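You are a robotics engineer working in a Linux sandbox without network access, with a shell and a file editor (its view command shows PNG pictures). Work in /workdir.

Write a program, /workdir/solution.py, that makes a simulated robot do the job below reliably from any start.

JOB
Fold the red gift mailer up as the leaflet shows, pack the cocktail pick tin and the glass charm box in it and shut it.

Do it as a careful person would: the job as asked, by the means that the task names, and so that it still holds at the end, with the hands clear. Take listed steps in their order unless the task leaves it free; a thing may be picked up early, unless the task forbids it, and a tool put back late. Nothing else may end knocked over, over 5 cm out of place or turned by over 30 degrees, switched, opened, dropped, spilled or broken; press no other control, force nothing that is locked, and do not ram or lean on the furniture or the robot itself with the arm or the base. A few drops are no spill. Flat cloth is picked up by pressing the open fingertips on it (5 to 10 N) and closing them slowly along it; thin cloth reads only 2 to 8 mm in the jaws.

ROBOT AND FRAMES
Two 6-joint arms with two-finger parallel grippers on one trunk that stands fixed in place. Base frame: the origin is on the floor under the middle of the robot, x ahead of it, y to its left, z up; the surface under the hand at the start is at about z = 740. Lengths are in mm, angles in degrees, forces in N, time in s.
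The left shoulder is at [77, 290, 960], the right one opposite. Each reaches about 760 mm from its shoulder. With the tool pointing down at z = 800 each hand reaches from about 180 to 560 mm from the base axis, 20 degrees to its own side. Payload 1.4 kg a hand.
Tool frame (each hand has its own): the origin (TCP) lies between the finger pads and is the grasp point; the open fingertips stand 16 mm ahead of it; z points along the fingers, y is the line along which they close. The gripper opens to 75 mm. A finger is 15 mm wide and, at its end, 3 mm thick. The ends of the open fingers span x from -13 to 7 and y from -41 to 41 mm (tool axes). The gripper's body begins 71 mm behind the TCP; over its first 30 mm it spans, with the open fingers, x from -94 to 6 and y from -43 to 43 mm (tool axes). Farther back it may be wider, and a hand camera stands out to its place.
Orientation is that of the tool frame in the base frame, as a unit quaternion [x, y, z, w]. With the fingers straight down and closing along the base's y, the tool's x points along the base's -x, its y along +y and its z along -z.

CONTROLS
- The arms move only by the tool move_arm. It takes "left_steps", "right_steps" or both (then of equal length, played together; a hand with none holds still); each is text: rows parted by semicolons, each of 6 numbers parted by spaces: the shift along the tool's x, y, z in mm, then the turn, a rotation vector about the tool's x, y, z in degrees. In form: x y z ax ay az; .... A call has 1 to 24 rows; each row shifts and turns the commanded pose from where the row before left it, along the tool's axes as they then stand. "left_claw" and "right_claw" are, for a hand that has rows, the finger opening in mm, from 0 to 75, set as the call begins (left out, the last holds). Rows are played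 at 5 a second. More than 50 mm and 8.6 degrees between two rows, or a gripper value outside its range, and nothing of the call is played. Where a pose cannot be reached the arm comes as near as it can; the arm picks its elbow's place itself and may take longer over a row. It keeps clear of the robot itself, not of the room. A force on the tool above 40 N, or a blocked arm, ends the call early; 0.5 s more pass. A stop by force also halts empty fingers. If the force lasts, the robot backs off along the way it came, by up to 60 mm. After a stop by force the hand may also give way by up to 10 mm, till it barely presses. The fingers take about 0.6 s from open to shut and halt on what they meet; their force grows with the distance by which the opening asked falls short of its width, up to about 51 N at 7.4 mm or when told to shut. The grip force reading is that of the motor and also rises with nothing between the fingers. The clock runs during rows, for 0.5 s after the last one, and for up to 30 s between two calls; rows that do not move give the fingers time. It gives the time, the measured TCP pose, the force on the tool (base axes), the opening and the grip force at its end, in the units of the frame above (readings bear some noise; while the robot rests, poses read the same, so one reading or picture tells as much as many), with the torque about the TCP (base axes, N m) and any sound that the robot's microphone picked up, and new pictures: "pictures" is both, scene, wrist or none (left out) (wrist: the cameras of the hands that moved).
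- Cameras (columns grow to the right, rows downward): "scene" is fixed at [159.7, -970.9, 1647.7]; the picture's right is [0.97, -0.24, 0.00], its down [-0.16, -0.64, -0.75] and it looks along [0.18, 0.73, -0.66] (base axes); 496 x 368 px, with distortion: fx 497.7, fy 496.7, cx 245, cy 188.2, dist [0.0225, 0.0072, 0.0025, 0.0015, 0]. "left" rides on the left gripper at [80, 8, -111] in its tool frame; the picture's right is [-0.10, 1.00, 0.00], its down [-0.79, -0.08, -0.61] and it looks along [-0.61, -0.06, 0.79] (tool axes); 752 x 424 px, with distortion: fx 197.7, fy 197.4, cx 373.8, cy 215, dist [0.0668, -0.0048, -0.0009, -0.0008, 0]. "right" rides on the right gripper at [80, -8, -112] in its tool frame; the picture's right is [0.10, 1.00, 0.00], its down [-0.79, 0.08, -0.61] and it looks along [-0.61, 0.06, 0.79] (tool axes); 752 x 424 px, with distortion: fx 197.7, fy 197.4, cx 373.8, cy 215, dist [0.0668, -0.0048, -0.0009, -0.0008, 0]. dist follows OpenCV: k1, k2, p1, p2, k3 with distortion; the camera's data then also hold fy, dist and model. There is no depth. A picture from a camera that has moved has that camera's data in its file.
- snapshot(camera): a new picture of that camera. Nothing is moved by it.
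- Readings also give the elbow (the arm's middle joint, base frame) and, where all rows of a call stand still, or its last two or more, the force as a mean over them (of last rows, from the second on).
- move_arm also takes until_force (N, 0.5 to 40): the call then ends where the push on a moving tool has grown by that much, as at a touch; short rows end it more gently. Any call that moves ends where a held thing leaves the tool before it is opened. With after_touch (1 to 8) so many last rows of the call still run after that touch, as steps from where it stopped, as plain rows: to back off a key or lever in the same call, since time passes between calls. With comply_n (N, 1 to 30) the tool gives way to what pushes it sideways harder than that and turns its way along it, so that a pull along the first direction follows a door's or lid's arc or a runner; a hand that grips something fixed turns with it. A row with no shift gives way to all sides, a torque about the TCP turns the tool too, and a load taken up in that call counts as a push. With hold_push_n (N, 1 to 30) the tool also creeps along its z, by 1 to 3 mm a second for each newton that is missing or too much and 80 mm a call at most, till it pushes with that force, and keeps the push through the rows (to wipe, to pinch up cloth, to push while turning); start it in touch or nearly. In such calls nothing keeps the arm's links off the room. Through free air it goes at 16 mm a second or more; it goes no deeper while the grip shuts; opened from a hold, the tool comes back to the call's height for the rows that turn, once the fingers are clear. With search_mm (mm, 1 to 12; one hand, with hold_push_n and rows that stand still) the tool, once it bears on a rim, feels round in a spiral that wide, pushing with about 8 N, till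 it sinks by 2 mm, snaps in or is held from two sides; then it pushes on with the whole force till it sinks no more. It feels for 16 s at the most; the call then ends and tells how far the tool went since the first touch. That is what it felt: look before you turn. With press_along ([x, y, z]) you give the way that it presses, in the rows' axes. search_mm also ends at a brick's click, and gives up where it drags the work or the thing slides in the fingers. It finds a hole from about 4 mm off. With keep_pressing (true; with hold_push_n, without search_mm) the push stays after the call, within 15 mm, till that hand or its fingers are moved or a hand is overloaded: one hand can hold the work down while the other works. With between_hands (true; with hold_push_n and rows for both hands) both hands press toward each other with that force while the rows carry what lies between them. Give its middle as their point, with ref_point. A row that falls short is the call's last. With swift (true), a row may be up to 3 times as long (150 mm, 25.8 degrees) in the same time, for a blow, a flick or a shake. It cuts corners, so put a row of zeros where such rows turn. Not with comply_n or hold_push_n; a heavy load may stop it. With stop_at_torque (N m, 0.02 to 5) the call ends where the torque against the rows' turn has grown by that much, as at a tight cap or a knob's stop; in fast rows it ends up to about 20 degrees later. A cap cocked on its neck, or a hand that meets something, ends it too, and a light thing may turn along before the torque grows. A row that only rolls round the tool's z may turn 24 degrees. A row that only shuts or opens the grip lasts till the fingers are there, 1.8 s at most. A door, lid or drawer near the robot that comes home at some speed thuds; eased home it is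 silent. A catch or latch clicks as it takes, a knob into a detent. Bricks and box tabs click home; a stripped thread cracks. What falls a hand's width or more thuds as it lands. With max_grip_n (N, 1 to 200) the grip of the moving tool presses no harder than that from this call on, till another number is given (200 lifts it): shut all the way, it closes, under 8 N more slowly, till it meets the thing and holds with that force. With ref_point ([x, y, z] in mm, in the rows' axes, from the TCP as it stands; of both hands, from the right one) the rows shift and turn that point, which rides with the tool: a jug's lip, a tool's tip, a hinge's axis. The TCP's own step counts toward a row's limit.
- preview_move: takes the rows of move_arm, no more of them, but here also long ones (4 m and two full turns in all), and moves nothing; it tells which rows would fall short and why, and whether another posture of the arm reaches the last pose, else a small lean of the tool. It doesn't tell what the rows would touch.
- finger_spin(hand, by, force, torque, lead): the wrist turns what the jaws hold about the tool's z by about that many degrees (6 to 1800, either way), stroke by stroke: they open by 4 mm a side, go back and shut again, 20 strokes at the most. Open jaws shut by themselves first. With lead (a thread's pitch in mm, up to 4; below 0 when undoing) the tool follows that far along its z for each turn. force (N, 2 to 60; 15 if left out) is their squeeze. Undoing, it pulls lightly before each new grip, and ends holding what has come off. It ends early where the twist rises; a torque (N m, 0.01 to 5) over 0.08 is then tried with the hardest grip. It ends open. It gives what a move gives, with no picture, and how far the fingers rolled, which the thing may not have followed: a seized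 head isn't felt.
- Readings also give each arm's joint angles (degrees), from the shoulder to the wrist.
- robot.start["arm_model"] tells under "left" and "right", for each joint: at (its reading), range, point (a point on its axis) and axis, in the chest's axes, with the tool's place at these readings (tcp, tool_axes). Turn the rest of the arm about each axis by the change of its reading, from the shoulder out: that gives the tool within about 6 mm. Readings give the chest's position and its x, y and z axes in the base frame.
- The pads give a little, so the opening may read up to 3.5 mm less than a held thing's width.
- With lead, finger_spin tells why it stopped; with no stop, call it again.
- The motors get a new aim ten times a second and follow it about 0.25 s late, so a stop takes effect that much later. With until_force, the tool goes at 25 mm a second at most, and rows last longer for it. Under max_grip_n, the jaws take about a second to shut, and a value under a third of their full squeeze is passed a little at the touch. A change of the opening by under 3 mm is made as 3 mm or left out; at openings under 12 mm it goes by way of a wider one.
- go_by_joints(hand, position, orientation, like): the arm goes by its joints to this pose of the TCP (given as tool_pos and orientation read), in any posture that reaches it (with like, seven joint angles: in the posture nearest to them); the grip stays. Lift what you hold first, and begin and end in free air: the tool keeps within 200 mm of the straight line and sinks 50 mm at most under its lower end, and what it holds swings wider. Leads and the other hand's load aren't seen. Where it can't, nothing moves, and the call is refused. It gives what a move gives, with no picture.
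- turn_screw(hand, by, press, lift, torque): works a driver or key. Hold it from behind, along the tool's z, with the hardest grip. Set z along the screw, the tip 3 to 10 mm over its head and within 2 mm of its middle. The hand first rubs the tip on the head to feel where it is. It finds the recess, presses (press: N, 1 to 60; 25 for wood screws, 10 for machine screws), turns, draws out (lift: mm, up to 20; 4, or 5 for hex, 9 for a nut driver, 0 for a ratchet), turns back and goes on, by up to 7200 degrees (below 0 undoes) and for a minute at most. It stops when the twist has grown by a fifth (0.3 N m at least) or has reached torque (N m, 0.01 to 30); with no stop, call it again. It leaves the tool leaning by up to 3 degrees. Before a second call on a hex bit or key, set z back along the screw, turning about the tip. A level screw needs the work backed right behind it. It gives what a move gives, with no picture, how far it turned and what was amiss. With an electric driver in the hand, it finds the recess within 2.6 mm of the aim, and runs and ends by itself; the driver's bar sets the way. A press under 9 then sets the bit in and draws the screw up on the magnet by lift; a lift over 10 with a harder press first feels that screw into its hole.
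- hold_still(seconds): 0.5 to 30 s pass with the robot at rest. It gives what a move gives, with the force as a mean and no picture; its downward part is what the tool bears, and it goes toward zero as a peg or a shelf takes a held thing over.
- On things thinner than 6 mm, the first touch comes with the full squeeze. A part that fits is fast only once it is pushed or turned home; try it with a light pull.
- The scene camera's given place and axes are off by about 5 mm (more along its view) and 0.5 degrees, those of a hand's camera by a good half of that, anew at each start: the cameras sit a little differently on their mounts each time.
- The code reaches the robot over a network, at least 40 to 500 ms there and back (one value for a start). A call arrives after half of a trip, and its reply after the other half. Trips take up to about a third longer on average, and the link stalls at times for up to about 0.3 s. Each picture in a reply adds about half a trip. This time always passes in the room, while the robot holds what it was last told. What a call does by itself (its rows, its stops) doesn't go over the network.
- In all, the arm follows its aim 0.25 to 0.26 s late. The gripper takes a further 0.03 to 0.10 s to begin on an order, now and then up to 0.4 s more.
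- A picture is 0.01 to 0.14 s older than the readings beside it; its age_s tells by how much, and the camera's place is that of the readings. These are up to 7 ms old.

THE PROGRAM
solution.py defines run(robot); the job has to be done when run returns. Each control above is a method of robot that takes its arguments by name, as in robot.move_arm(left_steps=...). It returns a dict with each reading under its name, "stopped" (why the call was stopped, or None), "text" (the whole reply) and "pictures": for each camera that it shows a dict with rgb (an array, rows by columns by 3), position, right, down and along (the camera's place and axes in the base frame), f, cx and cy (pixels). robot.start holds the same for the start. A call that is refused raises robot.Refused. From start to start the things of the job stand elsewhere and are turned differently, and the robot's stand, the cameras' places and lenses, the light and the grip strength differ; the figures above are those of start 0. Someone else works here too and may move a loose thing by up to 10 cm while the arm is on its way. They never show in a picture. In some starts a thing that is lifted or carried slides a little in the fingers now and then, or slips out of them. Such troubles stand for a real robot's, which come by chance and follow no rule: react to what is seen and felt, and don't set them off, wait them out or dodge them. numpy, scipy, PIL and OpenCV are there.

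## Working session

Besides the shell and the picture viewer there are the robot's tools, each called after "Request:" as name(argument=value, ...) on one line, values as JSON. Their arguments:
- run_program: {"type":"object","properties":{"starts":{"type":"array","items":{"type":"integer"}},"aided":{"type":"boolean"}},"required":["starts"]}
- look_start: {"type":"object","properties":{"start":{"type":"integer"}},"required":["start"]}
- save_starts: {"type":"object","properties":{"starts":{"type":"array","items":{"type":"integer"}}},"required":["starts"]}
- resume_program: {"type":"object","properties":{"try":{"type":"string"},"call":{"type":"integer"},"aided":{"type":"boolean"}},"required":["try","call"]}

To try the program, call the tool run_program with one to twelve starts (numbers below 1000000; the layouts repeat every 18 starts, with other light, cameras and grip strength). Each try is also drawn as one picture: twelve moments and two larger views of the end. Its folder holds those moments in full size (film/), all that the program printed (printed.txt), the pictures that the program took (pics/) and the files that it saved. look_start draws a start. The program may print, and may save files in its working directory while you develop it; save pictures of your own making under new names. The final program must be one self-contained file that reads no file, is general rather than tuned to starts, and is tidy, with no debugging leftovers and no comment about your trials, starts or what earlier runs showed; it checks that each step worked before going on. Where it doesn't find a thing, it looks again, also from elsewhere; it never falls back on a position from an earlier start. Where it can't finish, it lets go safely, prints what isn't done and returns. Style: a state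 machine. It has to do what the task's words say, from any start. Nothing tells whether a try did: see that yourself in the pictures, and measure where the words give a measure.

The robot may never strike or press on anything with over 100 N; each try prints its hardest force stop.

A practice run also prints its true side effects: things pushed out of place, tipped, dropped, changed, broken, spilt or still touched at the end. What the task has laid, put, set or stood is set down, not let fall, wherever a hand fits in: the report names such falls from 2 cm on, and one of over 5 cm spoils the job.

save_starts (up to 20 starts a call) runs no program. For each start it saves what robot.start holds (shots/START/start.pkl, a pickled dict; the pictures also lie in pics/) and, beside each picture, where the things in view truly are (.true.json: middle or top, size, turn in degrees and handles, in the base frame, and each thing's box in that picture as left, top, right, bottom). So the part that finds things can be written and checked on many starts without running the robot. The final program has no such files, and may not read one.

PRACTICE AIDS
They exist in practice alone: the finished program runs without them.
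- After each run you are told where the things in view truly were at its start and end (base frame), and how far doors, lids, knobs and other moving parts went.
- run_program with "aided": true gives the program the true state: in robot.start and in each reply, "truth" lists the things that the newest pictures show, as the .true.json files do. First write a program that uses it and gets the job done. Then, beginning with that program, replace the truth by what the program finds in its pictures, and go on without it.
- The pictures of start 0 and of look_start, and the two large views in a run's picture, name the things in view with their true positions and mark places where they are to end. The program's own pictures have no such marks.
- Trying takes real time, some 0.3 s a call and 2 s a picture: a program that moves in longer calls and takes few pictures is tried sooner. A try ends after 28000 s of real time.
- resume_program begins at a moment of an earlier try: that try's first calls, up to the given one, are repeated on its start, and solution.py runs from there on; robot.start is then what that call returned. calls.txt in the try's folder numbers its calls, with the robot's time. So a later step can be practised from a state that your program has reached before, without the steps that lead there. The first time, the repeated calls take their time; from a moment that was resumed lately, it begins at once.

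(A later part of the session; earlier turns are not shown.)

```bash
cd /workdir && ls src && wc -l src/* && cat build.py && cat src/a_math.py src/b_card.py
```

```text
a_math.py
b_card.py
c_vision.py
d_rig.py
e_hands.py
f_job.py
z_dev.py
   91 src/a_math.py
  108 src/b_card.py
  190 src/c_vision.py
  349 src/d_rig.py
  565 src/e_hands.py
  299 src/f_job.py
   89 src/z_dev.py
 1691 total
"""build.py [final | key=value ...]"""
import sys,glob
final='final' in sys.argv; out=''
for f in sorted(glob.glob('/workdir/src/[a-f]_*.py')): out+=open(f).read().rstrip('\n')+'\n\n\n'
if final: out='\n'.join(l for l in out.split('\n') if not l.endswith('#D')).rstrip('\n')+'\n'
else:
    out+=open('/workdir/src/z_dev.py').read(); a=dict(x.split('=',1) for x in sys.argv[1:])
    if 'from' in a:
        r,n=a.pop('from').split(':'); out+=f"DEV.RESUME=dict(file={glob.glob(f'/workdir/runs/{r}*')[0]+f'/st_{n}.pkl'!r},state={a.pop('state',None)!r})\n"
    if 'stop' in a: out+=f"DEV.STOP={a.pop('stop')!r}\n"
    if 'extra' in a: out+=open(a.pop('extra')).read()
    for k,v in a.items(): out+=f'DEV.{k.upper()}={v}\n'
open('/workdir/solution.py','w').write(out); compile(out,'solution','exec'); print(out.count('\n'),'lines')
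"""Folds the red gift mailer, packs the tin and the charm box in it and shuts it.

The job is a state machine (class Job). Each state looks at the mailer, tests
whether its step is done, and either does the step or hands over to the next.
Lengths are in mm, angles in degrees, forces in N. Moves are laid out in the
mailer's frame: u to the right, v toward the lid, z up from the table.
"""
import collections
import itertools

import cv2
import numpy as np
from scipy.ndimage import map_coordinates
from scipy.spatial.transform import Rotation

TABLE = 740.0
LEFT, RIGHT = -1, 1
SIDES = (LEFT, RIGHT)
NAME = {LEFT: "left", RIGHT: "right"}


class Trouble(Exception):
    """A step went otherwise than planned; the hands withdraw and the state begins anew."""


class Failure(Exception):
    """The job cannot be finished."""


# ---------------------------------------------------------------- geometry

def vec(*values):
    return np.array(values, float)


U, V, Z = np.eye(3)
NO_FORCE = np.zeros(3)


def norm(a):
    return float(np.linalg.norm(a))


def unit(a):
    return np.asarray(a, float) / norm(a)


def cos_sin(angle):
    return np.cos(np.radians(angle)), np.sin(np.radians(angle))


def heading(angle):
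    return vec(*cos_sin(angle), 0)


def inward(side):
    return 90 + 90 * side


def outward(side):
    return 90 - 90 * side


def both(value):
    return dict.fromkeys(SIDES, value)


def rotation(vector):
    return cv2.Rodrigues(np.radians(np.asarray(vector, float)))[0]


def rotvec(matrix):
    return np.degrees(cv2.Rodrigues(matrix)[0].ravel())


def tool(aim, tilt, camera):
    """Fingers down, tilted toward the heading aim; the hand camera lies toward the heading camera."""
    x = heading(camera)
    return rotation(tilt * heading(aim - 90)) @ np.column_stack([x, np.cross(-Z, x), -Z])


def blade(aim, tilt, lean, camera):
    """As tool, with the hand also leaning toward its camera, which lifts its broad body clear."""
    return tool(aim, tilt, camera) @ rotation([0, -lean, 0])


def finger_toward(axes, direction, opening):
    """Offset along the tool's y of the open finger that lies toward direction."""
    return (opening / 2 + 1) * np.sign(axes[:, 1] @ direction)


# -------------------------------------------------------------- the mailer

THICK = 2.5


def blank_panels():
    """Each panel of the flat blank: its parent, a point on its crease, the crease's axis, its outline."""
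    def mirrored(half):
        return half + [(-u, v) for u, v in half[::-1] if u]

    panels = {
        "base": (None, (0, 56.5), (-1, 0), mirrored([(93.3, -56.5), (93.3, 56.5)])),
        "front": ("base", (0, -56.5), (-1, 0), mirrored(
            [(0, -109.5), (5, -110.8), (8.7, -114.5), (10, -119.5), (90, -119.5), (90, -56.5)])),
        "back": ("base", (0, 56.5), (1, 0), mirrored([(90, 56.5), (90, 119.5)])),
        "lid": ("back", (0, 119.5), (1, 0), mirrored([(82.3, 119.5), (82.3, 229)])),
        "flap": ("lid", (0, 229), (1, 0), mirrored([(77, 229), (77, 262), (74, 273), (66, 280), (55, 283)])),
    }
    ear = [(90, 59), (141, 59), (141, 101), (116, 115), (90, 117)]
    for side in SIDES:
        for name, parent, crease, outline in (
            ("front ear", "front", 90, [(u, -v) for u, v in ear[::-1]]),
            ("back ear", "back", 90, ear),
            ("outer", "base", 93.3, [(93.3, -56.5), (156.3, -56.5), (156.3, 56.5), (93.3, 56.5)]),
            ("rim", ("outer", side), 156.3, [(156.3, -53), (163.1, -53), (163.1, 53), (156.3, 53)]),
            ("inner", ("rim", side), 163.1, [(163.1, -52.5), (223, -50), (223, 50), (163.1, 52.5)]),
            ("wing", "lid", 82.3,
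             [(82.3, 119.5), (100, 125.5), (118, 141), (134.5, 166), (134.5, 201), (82.3, 219)]),
        ):
            panels[name, side] = (parent, (side * crease, 0), (0, -side),
                                  [(side * u, v) for u, v in outline][::side])
    return panels


def outline_samples(corners, step=5):
    """Points along an anticlockwise outline and their outward normals; zero normals mark the corners."""
    corners = np.array(corners, float)
    points, normals = [], []
    for a, b in zip(corners, np.roll(corners, -1, 0)):
        length, along = norm(b - a), unit(b - a)
        points.append(a)
        normals.append((0, 0))
        if length > 8:
            for t in np.linspace(3.5, length - 3.5, int(length / step)):
                points.append(a + t * along)
                normals.append((along[1], -along[0]))
    return np.pad(points, ((0, 0), (0, 1))), np.pad(np.array(normals, float), ((0, 0), (0, 1)))


PANELS = blank_panels()
SAMPLES = {name: outline_samples(panel[3]) for name, panel in PANELS.items()}


def hangs_on(name, crease):
    return name is not None and (name == crease or hangs_on(PANELS[name][0], crease))


CARRIED = {crease: np.concatenate([np.full(len(SAMPLES[name][0]), hangs_on(name, crease)) for name in PANELS])
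           for crease in PANELS}


class Mailer:
    """What is believed of the mailer: its place (x, y, turn) and the angle of each crease."""

    def __init__(self):
        self.place = vec(380, 0, -90)
        self.angle = dict.fromkeys(PANELS, 0.0)

    def frame(self):
        return vec(*self.place[:2], TABLE), rotation(self.place[2] * Z)

    def panels(self):
        """Axes and origin of each panel's middle plane in the base frame."""
        origin, axes = self.frame()
        placed = {None: (axes, origin + THICK / 2 * Z)}
        for name, (parent, point, axis, _) in PANELS.items():
            axes, origin = placed[parent]
            fold, point = rotation(vec(*axis, 0) * self.angle[name]), vec(*point, 0)
            placed[name] = axes @ fold, origin + axes @ (point - fold @ point)
        del placed[None]
        return placed

    def outlines(self, eye):
        """The outline of the face that each panel turns to the eye."""
        return [(SAMPLES[name][0] + THICK / 2 * np.sign((eye - origin) @ axes[:, 2]) * Z) @ axes.T + origin
                for name, (axes, origin) in self.panels().items()]

    def point(self, name, u, v):
        """Where a point of the flat blank now lies, in the mailer's frame."""
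        (origin, frame), (axes, offset) = self.frame(), self.panels()[name]
        return frame.T @ (axes @ vec(u, v, 0) + offset - origin)


class Item:
    """A small box of one colour that is to be packed."""

    def __init__(self, name, colour, size):
        self.name, self.colour, self.size = name, colour, vec(*size)
        self.place = vec(400, 0, 0)
        self.floor, self.seen = 0.0, False

    def top(self):
        corners = np.array([(-1, -1, 2), (1, -1, 2), (1, 1, 2), (-1, 1, 2)]) * self.size / 2
        return corners @ rotation(self.place[2] * Z).T + vec(*self.place[:2], TABLE + self.floor)

    def outlines(self, eye):
        return [self.top()]
```

```bash
cd /workdir && cat src/c_vision.py
```

```text
# ------------------------------------------------------------------ vision

class View:
    """A picture with its camera's place, and the solids of the robot that may hide things in it.

    doubt tells how far off the camera may be: along the base axes (mm) and about them (degrees).
    """

    def __init__(self, picture, axes, eye, doubt, solids):
        self.lens = {key: picture[key] for key in ("f", "fy", "cx", "cy", "dist")}
        self.axes, self.eye, self.doubt = axes, eye, np.repeat(doubt, 3)
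        r, g, b = cv2.GaussianBlur(picture["rgb"].astype(np.float32), (0, 0), 0.7).transpose(2, 0, 1)
        self.chroma = np.minimum(r - g, r - 2 * g + b)
        self.redness = self.chroma / (r + 10)
        self.hidden = np.zeros(r.shape, np.uint8)
        for solid in solids:
            ahead = self.in_front(solid)
            if ahead.sum() > 2:
                cv2.fillConvexPoly(self.hidden, cv2.convexHull(np.int32(self.project(solid[ahead]))), 1)
        self.evidence = {"red": np.clip((self.redness - 0.3) / 0.08, -1, 1)}
        for colour, shade in (("green", (g - np.maximum(r, b) - 1) / (g + 10) / 0.04),
                              ("blue", ((b - np.maximum(r, g)) / (b + 10) - 0.1) / 0.06)):
            shade = cv2.morphologyEx(shade, cv2.MORPH_CLOSE, np.ones((5, 5)))
            self.evidence[colour] = np.clip(shade, -0.1, 1)
            self.evidence["red"][shade > 1] = 0
        for shade in self.evidence.values():
            shade[(self.hidden > 0) & (shade < 0)] = 0

    def in_front(self, points):
        local = (points - self.eye) @ self.axes
        return local[..., 2] > 0.3 * np.linalg.norm(local, axis=-1)

    def project(self, points):
        local = (points - self.eye) @ self.axes
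        depth = np.maximum(local[..., 2], 0.3 * np.hypot(local[..., 0], local[..., 1]) + 1e-6)
        x, y = local[..., 0] / depth, local[..., 1] / depth
        k1, k2, p1, p2, k3 = self.lens["dist"]
        r2 = np.minimum(x * x + y * y, 6)
        gain = 1 + k1 * r2 + k2 * r2 ** 2 + k3 * r2 ** 3
        return np.stack([
            self.lens["f"] * (x * gain + 2 * p1 * x * y + p2 * (r2 + 2 * x * x)) + self.lens["cx"],
            self.lens["fy"] * (y * gain + 2 * p2 * x * y + p1 * (r2 + 2 * y * y)) + self.lens["cy"]], -1)

    def pixel_size(self, thing):
        return norm(vec(*thing.place[:2], TABLE) - self.eye) / self.lens["f"]

    def silhouette(self, thing):
        outlines = thing.outlines(self.eye)
        ends = np.cumsum([len(outline) for outline in outlines])[:-1]
        return filled(self.hidden.shape, np.split(self.project(np.vstack(outlines)), ends))

    def table_map(self, colour, xs, ys):
        """The evidence of a colour, laid out on a grid on the table."""
        grid = np.stack(np.broadcast_arrays(xs[None], ys[:, None], TABLE), -1)
        pixels = self.project(grid).astype(np.float32)
        return cv2.remap(self.evidence[colour], pixels, None, cv2.INTER_LINEAR) * self.in_front(grid)

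    def find_edges(self, mailer, reach):
        """Pairs points of the mailer's silhouette with the nearest borders of red in the picture."""
        points = np.vstack(mailer.outlines(self.eye))
        placed = mailer.panels()
        outward = np.vstack([SAMPLES[name][1] @ placed[name][0].T for name in PANELS])
        along = np.vstack([np.cross(Z, SAMPLES[name][1]) @ placed[name][0].T for name in PANELS])
        pixels = self.project(points)
        tangent = self.project(points + along) - pixels
        spacing = np.linalg.norm(tangent, axis=1)
        normal = tangent[:, ::-1] * (1, -1) / (spacing[:, None] + 1e-9)
        normal *= np.sign(((self.project(points + outward) - pixels) * normal).sum(1))[:, None]

        def sample(image, offsets, order=0):
            at = pixels[:, None] + offsets[..., None] * normal[:, None]
            return map_coordinates(image, [at[..., 1], at[..., 0]], order=order, mode="nearest")

        free = self.in_front(points) & (spacing > 0.05)
        free &= ~sample(self.silhouette(mailer), vec(2, 3.5)).any(1)
        steps = np.arange(-reach - 1, reach + 1.1, 0.5)
        profile = sample(self.chroma, steps, 1)
        drop = profile[:, :-4] - profile[:, 4:]
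        best = (drop * (1 - 0.3 * abs(steps[2:-2]) / reach)).argmax(1)
        peak = np.clip(best, 1, drop.shape[1] - 2)
        a, b, c = (drop[np.arange(len(peak)), peak + i] for i in (-1, 0, 1))
        offset = steps[peak + 2] + np.clip(0.25 * (a - c) / np.minimum(a - 2 * b + c, -1e-6), -0.5, 0.5)
        found = pixels + offset[:, None] * normal
        across = offset[:, None] + vec(-2, 2.5)
        redness = sample(self.redness, across, 1)
        free &= ((found > 4) & (found < vec(*self.hidden.shape[::-1]) - 5)).all(1)
        free &= ~sample(self.hidden, across).any(1)
        good = free & (best == peak) & (redness[:, 0] > 0.3) & (redness[:, 1] < 0.27)
        return good, found[good], normal[good], np.minimum(1, 1.25 * spacing[good]), free.sum()


def filled(shape, polygons):
    mask = np.zeros(shape, np.uint8)
    for polygon in polygons:
        cv2.fillPoly(mask, [np.int32(np.round(polygon * 16))], 1, shift=4)
    return mask


def search(thing, views, colour, span, turns, step, radius, pull=0.0):
    """Moves the thing to where it covers most of its colour. Returns the share of it that is seen there."""
    half, shifts = int(radius / step), int(span / step)
    grid = np.arange(-half - shifts, half + shifts + 1) * step
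    start = thing.place.copy()
    maps = [view.table_map(colour, start[0] + grid, start[1] + grid) for view in views]
    offsets = np.arange(-shifts, shifts + 1) * step
    best = (-np.inf, 0, start)
    for turn in turns:
        thing.place = start + (0, 0, turn)
        total, shares = -pull * (np.hypot(offsets[None], offsets[:, None]) + abs(turn)), []
        for view, seen in zip(views, maps):
            eye = view.eye
            shadows = [eye[:2] + (p[:, :2] - eye[:2]) * (eye[2] - TABLE) / np.maximum(eye[2] - p[:, 2:], 20)
                       for p in thing.outlines(eye)]
            shape = filled((2 * half + 1,) * 2, [(shadow - start[:2]) / step + half for shadow in shadows])
            shares.append(cv2.matchTemplate(seen, shape.astype(np.float32), cv2.TM_CCORR) / max(shape.sum(), 1))
            total = total + shares[-1]
        i, j = np.unravel_index(total.argmax(), total.shape)
        if total[i, j] > best[0]:
            best = total[i, j], max(share[i, j] for share in shares), start + (offsets[j], offsets[i], turn)
    thing.place = best[2]
    return best[1]


def overlap(mailer, views):
    """Area of red that the mailer covers, less the area of other things that it covers (mm^2)."""
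    return sum(float((view.evidence["red"] * view.silhouette(mailer)).sum()) * view.pixel_size(mailer) ** 2
               for view in views)


def scan(mailer, views, crease, angles):
    """Gives a crease the angle that fits best; the believed one stands unless the pictures speak against it."""
    believed, scores = mailer.angle[crease], {}
    for angle in (believed, *angles):
        mailer.angle[crease] = angle
        scores[angle] = overlap(mailer, views) - 30 * np.sqrt(abs(angle - believed))
    mailer.angle[crease] = max(scores, key=scores.get)


def refine(mailer, views, creases=(), reaches=(8, 5, 3), place_doubt=10.0):
    """Least squares on the silhouette: the mailer's place, the given creases, and the cameras within their doubt.

    Returns the share of the silhouette that lies on a border of red, and the information on the unknowns.
    """
    first = 3 + len(creases)
    doubt = np.concatenate([[place_doubt] * 3, [8.0] * len(creases), *(np.r_[view.doubt, 0.2] for view in views)])
    moved = np.zeros(len(doubt))
    for reach in reaches:
        matches = [view.find_edges(mailer, reach) for view in views]
        for _ in range(2):
            info, pull, placed = np.diag(doubt ** -2.0), moved / doubt ** 2, mailer.panels()
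            on_border = 0
            for k, (view, (good, found, normal, weight, _)) in enumerate(zip(views, matches)):
                points = np.vstack(mailer.outlines(view.eye))[good]
                pixels, column = view.project(points), first + 7 * k
                slope = np.stack([((view.project(points + 0.1 * e) - pixels) * normal).sum(1) * 10
                                  for e in np.eye(3)], 1)
                jacobian = np.zeros((len(points), len(doubt)))
                jacobian[:, :2] = slope[:, :2]
                jacobian[:, 2] = np.radians(np.cross(points - mailer.frame()[0], slope)[:, 2])
                for i, crease in enumerate(creases):
                    (axes, origin), (_, point, axis, _) = placed[crease], PANELS[crease]
                    torque = np.cross(points - origin - axes @ vec(*point, 0), slope) @ (axes @ vec(*axis, 0))
                    jacobian[:, 3 + i] = np.radians(torque) * CARRIED[crease][good]
                jacobian[:, column:column + 3] = -slope
                jacobian[:, column + 3:column + 6] = -np.radians(np.cross(points - view.eye, slope))
                jacobian[:, column + 6] = 1
                error = ((pixels - found) * normal).sum(1) + moved[column + 6]
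                weight = weight / (1 + (error / (0.25 * reach)) ** 2)
                info += jacobian.T @ (weight[:, None] * jacobian)
                pull += jacobian.T @ (weight * error)
                on_border += (abs(error) < 1.5).sum()
            step = -np.linalg.solve(info, pull)
            moved += step
            mailer.place = mailer.place + step[:3]
            for crease, change in zip(creases, step[3:]):
                mailer.angle[crease] += change
            for view, change in zip(views, step[first:].reshape(-1, 7)):
                view.eye, view.axes = view.eye + change[:3], rotation(change[3:6]) @ view.axes
    return on_border / max(40, sum(match[4] for match in matches)), info


def find_item(item, views, span):
    """Looks for an item within span of its believed place; tells whether it is seen."""
    believed = item.place.copy()
    search(item, views, item.colour, span, range(-90, 90, 15), 5, 100)
    share = search(item, views, item.colour, 9, np.arange(-10, 11, 2.0), 1.5, 100)
    if share < 0.45:
        item.place = believed
    return share >= 0.45
```

```bash
cd /workdir && cat src/d_rig.py
```

```text
# ---------------------------------------------------------------- the arms

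JOINTS = [0, 1, 3, 4, 5, 6]
FINGERTIP = vec(0, 0, 16)
SERVO_GAIN = vec(80, 80, 80, 10, 10, 10)            # N m per radian
LINK_FLEX = vec(0.05, 0.03, 0.08, 0.55, 0.3, 0.3)   # degrees per N m that the readings miss
FRICTION_LAG = vec(0.4, 0.8, 0.6, 0.45, 0.45, 0.35)  # degrees


def solid(points):
    """A convex solid, as points along the lines between its corners."""
    return np.array([a + (b - a) * t for a, b in itertools.combinations(np.array(points, float), 2)
                     for t in (0, 0.25, 0.5, 0.75, 1)])


def block(xs, ys, zs):
    return solid(list(itertools.product(xs, ys, zs)))


FINGER = solid([(x, y, 19) for x in (-10, 10) for y in (-3, 6)]
               + [(x, y, -58) for x in (-100, 10) for y in (-3, 32)])
PALM = block((-100, 12), (-75, 75), (-56, -100))
WRIST = block((-85, -5), (-40, 40), (-100, -210))
CAMERA = block((0, 115), (-32, 32), (-92, -148))
JOINT = block((-45, 45), (-45, 45), (-45, 45))
TRUNK = block((-100, 166), (-430, 430), (790, 878))


class Step:
    """A waypoint in the mailer's frame: a fingertip's place, the tool's axes and the force it is to exert.

    finger is the offset of that fingertip along the tool's y.
    """

    def __init__(self, at, axes, force=NO_FORCE, finger=0.0):
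        self.at, self.axes, self.finger = np.array(at, float), axes, finger
        self.force = np.array(force, float)


class Arm:
    """An arm's kinematics, its calibration, and the soft joints' give and lag."""

    def __init__(self, side, start):
        self.side, self.name = side, NAME[side]
        model, chest = start["arm_model"][self.name], np.array(start["chest position"])
        self.zero, self.range = np.array(model["at"])[JOINTS], np.array(model["range"])[JOINTS]
        self.points = np.array(model["point"])[JOINTS] + chest
        self.axes = np.array([unit(axis) for axis in np.array(model["axis"])[JOINTS]])
        self.tcp = np.array(model["tcp"]) + chest
        self.tool_axes = Rotation.from_matrix(np.array(model["tool_axes"]).T).as_matrix()
        self.calibration = np.zeros(12)   # joint offsets, then the camera's shift and turn on its mount
        self.lag, self.trim, self.torque = np.zeros(6), np.zeros(6), np.zeros(6)
        self.nudge = np.zeros(3)
        self.read(start)
        self.restart()

    def read(self, reply):
        self.pose = (np.array(reply[self.name + "_tool_pos"], float),
                     Rotation.from_quat(reply[self.name + "_orientation"]).as_matrix())
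        self.joints = self.inverse(*self.pose, np.array(reply[self.name + "_joint angles"])[JOINTS])
        self.opening = reply[self.name + "_opening"]

    def restart(self):
        """Takes the present pose as the commanded one."""
        self.command, self.aimed_joints = self.pose, self.joints
        self.torque, self.nudge = np.zeros(6), np.zeros(3)
        place, axes = self.true_pose()
        self.aim = place + axes @ FINGERTIP, axes, NO_FORCE

    def chain(self, joints):
        """The TCP, the tool's axes, and each joint's point and axis."""
        turn, shift, points, axes = np.eye(3), np.zeros(3), [], []
        for point, axis, angle in zip(self.points, self.axes, joints - self.zero):
            points.append(turn @ point + shift)
            axes.append(turn @ axis)
            joint = rotation(axis * angle)
            shift, turn = shift + turn @ (point - joint @ point), turn @ joint
        return turn @ self.tcp + shift, turn @ self.tool_axes, np.array(points), np.array(axes)

    def inverse(self, place, tool_axes, joints):
        joints = np.array(joints, float)
        for _ in range(30):
            now, now_axes, points, axes = self.chain(joints)
            error = np.r_[place - now, 3 * rotvec(tool_axes @ now_axes.T)]
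            if error @ error < 1e-4:
                break
            jacobian = np.vstack([np.radians(np.cross(axes, now - points)).T, 3 * axes.T])
            step = np.linalg.solve(jacobian.T @ jacobian + 1e-3 * np.eye(6), jacobian.T @ error)
            joints += step * min(1, 25 / abs(step).max())
        return joints

    def sag(self, joints):
        """How far the links bend under their own weight, as joint angles."""
        _, tool_axes, p, axes = self.chain(joints)
        masses = vec(0, 1.2, 1.0, 0.45, 0.4, 0.7)[:, None]
        centres = np.array([p[0], (p[1] + p[2]) / 2, (p[2] + p[3]) / 2, p[4], p[5], p[5] + 40 * tool_axes[:, 2]])
        moments = np.array([(masses[i:] * (centres[i:] - p[i])).sum(0) for i in range(6)])
        return 9.81e-3 * np.cross(moments, axes)[:, 2] * LINK_FLEX * (0, 1, 1, 1, 1, 0)

    def true_pose(self):
        return self.chain(self.joints + self.calibration[:6] + self.sag(self.joints) - self.torque * LINK_FLEX)[:2]

    def levers(self, joints):
        """Joint torque (N m) for each newton at the fingertips."""
        place, tool_axes, points, axes = self.chain(joints)
        return np.cross(axes, place + tool_axes @ FINGERTIP - points) / 1000

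    def margin(self, tip, axes):
        """How far the joints stay from their stops (degrees) with the fingertips at tip; negative out of reach."""
        joints = self.inverse(tip - axes @ FINGERTIP, axes, self.zero)
        place, reached = self.chain(joints)[:2]
        miss = norm(place + reached @ FINGERTIP - tip)
        return -miss if miss > 1 else min((joints - self.range[:, 0]).min(), (self.range[:, 1] - joints).min())

    def joints_for(self, tip, axes, near):
        """The joint readings at which the fingertips truly lie at tip."""
        true = self.inverse(tip - axes @ FINGERTIP, axes, near + self.calibration[:6])
        return true - self.calibration[:6] - self.sag(true)

    def plan(self, goals, stride, twist):
        """Rows that carry the fingertips through the goals, leading them so far as to exert each goal's force."""
        tip, axes, force = self.aim
        joints, rows = self.joints_for(tip, axes, self.joints), []
        for goal_tip, goal_axes, goal_force in goals:
            turn = rotvec(axes.T @ goal_axes)
            count = max(norm(goal_tip - tip) / stride, norm(turn) / twist, norm(goal_force - force) / 2.5)
            for t in np.linspace(0, 1, max(1, int(np.ceil(count - 0.05))) + 1)[1:]:
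                before = joints
                joints = self.joints_for(tip + (goal_tip - tip) * t, axes @ rotation(turn * t), joints)
                self.lag = np.clip(self.lag + 2 * (joints - before), -FRICTION_LAG, FRICTION_LAG)
                self.torque = self.bearable(joints, self.levers(joints) @ (force + (goal_force - force) * t))
                lead = np.degrees(self.torque / SERVO_GAIN) + self.torque * LINK_FLEX + self.lag + self.trim
                rows += self.rows_to(*self.chain(joints + lead)[:2])
            tip, axes, force = goal_tip, goal_axes, goal_force
        self.aim, self.aimed_joints = (tip, axes, force), joints
        return rows

    def bearable(self, joints, torque):
        """Scales torque down so that the command stays within the lead that the controller allows."""
        (place, axes), (led, led_axes) = self.chain(joints)[:2], self.chain(joints + np.degrees(torque / SERVO_GAIN))[:2]
        return torque / max(1, norm(led - place) / 118, norm(rotvec(axes.T @ led_axes)) / 22.5)

    def rows_to(self, place, axes):
        now, now_axes = self.command
        turn = rotvec(now_axes.T @ axes)
        count = max(1, int(np.ceil(max(norm(place - now) / 49, norm(turn) / 8.5))))
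        self.command = place, axes
        return [np.r_[(now_axes @ rotation(turn * i / count)).T @ (place - now) / count, turn / count]
                for i in range(count)]

    def mount(self, picture):
        """The hand camera's given axes and place in the tool's frame."""
        (place, axes), (camera, eye) = self.pose, given_camera(picture)
        return axes.T @ camera, axes.T @ (eye - place)

    def camera(self, mount, joints, calibration):
        place, axes = self.chain(joints + calibration[:6] + self.sag(joints))[:2]
        return axes @ rotation(calibration[9:]) @ mount[0], place + axes @ (mount[1] + calibration[6:9])

    def solids(self, own_camera):
        place, axes = self.true_pose()
        finger = FINGER + self.opening / 2 * V
        parts = [finger, finger * (1, -1, 1), PALM, WRIST] + ([] if own_camera else [CAMERA])
        points = self.chain(self.joints)[2]
        links = [] if own_camera else [np.vstack([JOINT + a, JOINT + b]) for a, b in zip(points[1:], points[2:])]
        return [part @ axes.T + place for part in parts] + links


def given_camera(picture):
    return np.column_stack([picture["right"], picture["down"], picture["along"]]), np.array(picture["position"], float)


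class Rig:
    """Moves the fingertips in the mailer's frame and takes calibrated pictures."""

    def __init__(self, robot, mailer):
        self.robot, self.mailer, self.reply = robot, mailer, robot.start
        self.arms = {side: Arm(side, robot.start) for side in SIDES}
        self.scene = given_camera(robot.start["pictures"]["scene"])
        self.sightings, self.clicks = [], 0

    def call(self, control, **arguments):
        try:
            self.reply = getattr(self.robot, control)(**arguments)
        except self.robot.Refused as refusal:
            for arm in self.arms.values():
                arm.restart()
            raise Trouble(f"a move was refused: {refusal}") from refusal
        for arm in self.arms.values():
            arm.read(self.reply)
        self.clicks += sum(line.count("click") for line in self.reply["text"].split("\n") if line.startswith("heard"))
        DEV.called(self, control, arguments)  #D

    def tip(self, side, finger=0.0):
        (origin, frame), (place, axes) = self.mailer.frame(), self.arms[side].true_pose()
        return frame.T @ (place + axes @ (FINGERTIP + finger * V) - origin)

    def axes(self, side):
        """The aimed axes of a tool."""
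        return self.mailer.frame()[1].T @ self.arms[side].aim[1]

    def fixed(self, x, y, height, axes, force=NO_FORCE):
        """A waypoint that is given in the base frame, with its height over the table."""
        origin, frame = self.mailer.frame()
        return Step(frame.T @ (vec(x, y, TABLE + height) - origin), frame.T @ axes, force)

    def go(self, ways, claws=None, stride=35, twist=7.5, rest=0, grip=None, pictures=None, retry=True):
        """Plays a waypoint, or a list of them, for each hand in ways; claws are finger openings by hand."""
        origin, frame = self.mailer.frame()
        ways = {side: way if isinstance(way, list) else [way] for side, way in ways.items()}
        rows = {side: self.arms[side].plan(
            [(origin + frame @ (step.at - step.finger * step.axes[:, 1]), frame @ step.axes, frame @ step.force)
             for step in way], stride, twist) for side, way in ways.items()}
        count = max(map(len, rows.values())) + rest
        for first in range(0, count, 24):
            arguments = {NAME[side] + "_claw": float(opening) for side, opening in (claws or {}).items()}
            for side, own in rows.items():
                part = (own + [np.zeros(6)] * count)[first:min(count, first + 24)]
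                arguments[NAME[side] + "_steps"] = ";".join(" ".join(f"{x:.3f}" for x in row) for row in part)
            if grip:
                arguments["max_grip_n"] = grip
            if pictures and first + 24 >= count:
                arguments["pictures"] = pictures
            self.call("move_arm", **arguments)
            stopped = self.reply["stopped"] or ("out of reach" in self.reply["text"] and "a pose was out of reach")
            if stopped:
                for side in rows:
                    self.arms[side].restart()
                if retry and "left the tool" in stopped:
                    ends = {side: way[-1] for side, way in ways.items()}
                    return self.go(ends, claws, stride, twist, rest, grip, pictures, False)
                raise Trouble(stopped)

    def claw(self, sides, opening, grip=200, rows=3):
        """Sets the fingers while the hands keep still."""
        arguments = {"max_grip_n": grip}
        for side in sides:
            arguments[NAME[side] + "_steps"] = ";".join(["0 0 0 0 0 0"] * rows)
            arguments[NAME[side] + "_claw"] = float(opening)
        self.call("move_arm", **arguments)
        if self.reply["stopped"]:
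            for side in sides:
                self.arms[side].restart()

    def settle(self, ways, within=1.5, **options):
        """Goes as go does, then trims away what the soft joints fell short by."""
        self.go(ways, **options)
        ends = {side: way[-1] if isinstance(way, list) else way for side, way in ways.items()}
        off = [side for side, end in ends.items() if norm(end.at - self.tip(side, end.finger)) > within]
        for side in off:
            arm = self.arms[side]
            arm.trim = np.clip(arm.trim + 0.8 * (arm.aimed_joints - arm.joints), -2.5, 2.5)
        if off:
            self.go({side: ends[side] for side in off})

    def track(self, steps, limit=4, gain=0.6, level=False, **options):
        """Goes to one waypoint a hand, and builds up a small extra force against the error that is left."""
        self.go({side: Step(step.at, step.axes, step.force + self.arms[side].nudge, step.finger)
                 for side, step in steps.items()}, **options)
        keep = vec(1, 1, not level)
        for side, step in steps.items():
            error = keep * (step.at - self.tip(side, step.finger))
            nudge = self.arms[side].nudge + gain * keep * (self.stiffness(side) @ error)
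            self.arms[side].nudge = nudge / max(1, norm(nudge) / limit)

    def stiffness(self, side):
        frame, levers = self.mailer.frame()[1], self.arms[side].levers(self.arms[side].joints)
        return frame.T @ np.linalg.inv(levers.T @ (levers / SERVO_GAIN[:, None])) @ frame / 1000

    def relax(self, *sides):
        for side in sides:
            self.arms[side].nudge = np.zeros(3)

    def lift(self, sides, height):
        """Takes the force off the hands and raises them."""
        self.relax(*sides)
        self.go({side: [Step(self.tip(side) + rise * Z, self.axes(side)) for rise in (0, height)] for side in sides})

    def wait(self, seconds):
        self.call("hold_still", seconds=seconds)

    def take_pictures(self):
        still = "0 0 0 0 0 0"
        self.call("move_arm", left_steps=still, right_steps=still, pictures="both")

    def views(self, doubt=(1.5, 0.4)):
        """The pictures of the last move, by camera, with the hand cameras where the calibration puts them."""
        views = {}
        for name, picture in self.reply["pictures"].items():
            solids = [TRUNK] + [part for arm in self.arms.values() for part in arm.solids(arm.name == name)]
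            if name == "scene":
                views[name] = View(picture, *self.scene, (0.5, 0.03), solids)
            for side, arm in self.arms.items():
                if arm.name == name:
                    camera = arm.camera(arm.mount(picture), arm.joints, arm.calibration)
                    views[side] = View(picture, *camera, doubt, solids)
        return views

    def sight(self, side):
        """Fits the last picture of a hand camera to the flat blank and keeps it for the calibration."""
        view, arm = self.views((15, 4))[side], self.arms[side]
        share, info = refine(self.mailer, [view], reaches=(32, 22, 14, 8, 4, 3), place_doubt=1e-3)
        DEV.sighted(self, side, view, share)  #D
        if share > 0.7:
            spread = np.linalg.inv(info)[3:9, 3:9] + np.diag(vec(0.8, 0.8, 0.8, 0.2, 0.2, 0.2) ** 2)
            self.sightings.append((side, arm.mount(self.reply["pictures"][arm.name]), arm.joints,
                                   view.axes, view.eye, np.linalg.inv(np.linalg.cholesky(spread))))

    def sight_both(self):
        for side in SIDES:
            self.sight(side)

    def blank_unmoved(self):
        """Tells from the last scene picture whether the blank still lies where it is believed to."""
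        believed = self.mailer.place
        share = refine(self.mailer, [self.views()["scene"]], reaches=(6, 4, 3))[0]
        moved, self.mailer.place = abs(self.mailer.place - believed), believed
        return share > 0.6 and (moved < (4, 4, 1.2)).all()

    def calibrate(self):
        """Solves for both arms' calibrations and for the shift and turn by which the scene camera is off."""
        pivot = vec(350, 0, TABLE)
        doubt = np.r_[np.tile([1.5, 1.5, 1.5, 2.5, 2, 2.5, 1.5, 1.5, 2, 0.3, 0.3, 0.3], 2), 8, 8, 0.7]

        def corrected(axes, eye, x):
            turn = rotation(x[26] * Z)
            return turn @ axes, pivot + turn @ (eye - pivot) + vec(*x[24:26], 0)

        def errors(x):
            parts = [x / doubt]
            for side, mount, joints, axes, eye, weight in self.sightings:
                axes, eye = corrected(axes, eye, x)
                own_axes, own_eye = self.arms[side].camera(mount, joints, x[:12] if side == LEFT else x[12:24])
                error = weight @ np.r_[own_eye - eye, rotvec(own_axes @ axes.T)]
                parts.append(error / (1 + error @ error / 50) ** 0.25)
            return np.concatenate(parts)

        x = np.r_[self.arms[LEFT].calibration, self.arms[RIGHT].calibration, 0, 0, 0]
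        for _ in range(5):
            error = errors(x)
            jacobian = np.stack([(errors(x + 0.02 * e) - error) / 0.02 for e in np.eye(27)], 1)
            x -= np.linalg.lstsq(jacobian, error, rcond=None)[0]
        DEV.log("calibration", x[:12], x[12:24], x[24:], np.linalg.norm(errors(x)[27:].reshape(-1, 6), axis=1))  #D
        self.arms[LEFT].calibration, self.arms[RIGHT].calibration = x[:12], x[12:24]
        self.scene = corrected(*self.scene, x)
        self.sightings = [(*old[:3], *corrected(*old[3:5], x), old[5]) for old in self.sightings]
        self.mailer.place = np.r_[corrected(np.eye(3), self.mailer.frame()[0], x)[1][:2], self.mailer.place[2] + x[26]]
```

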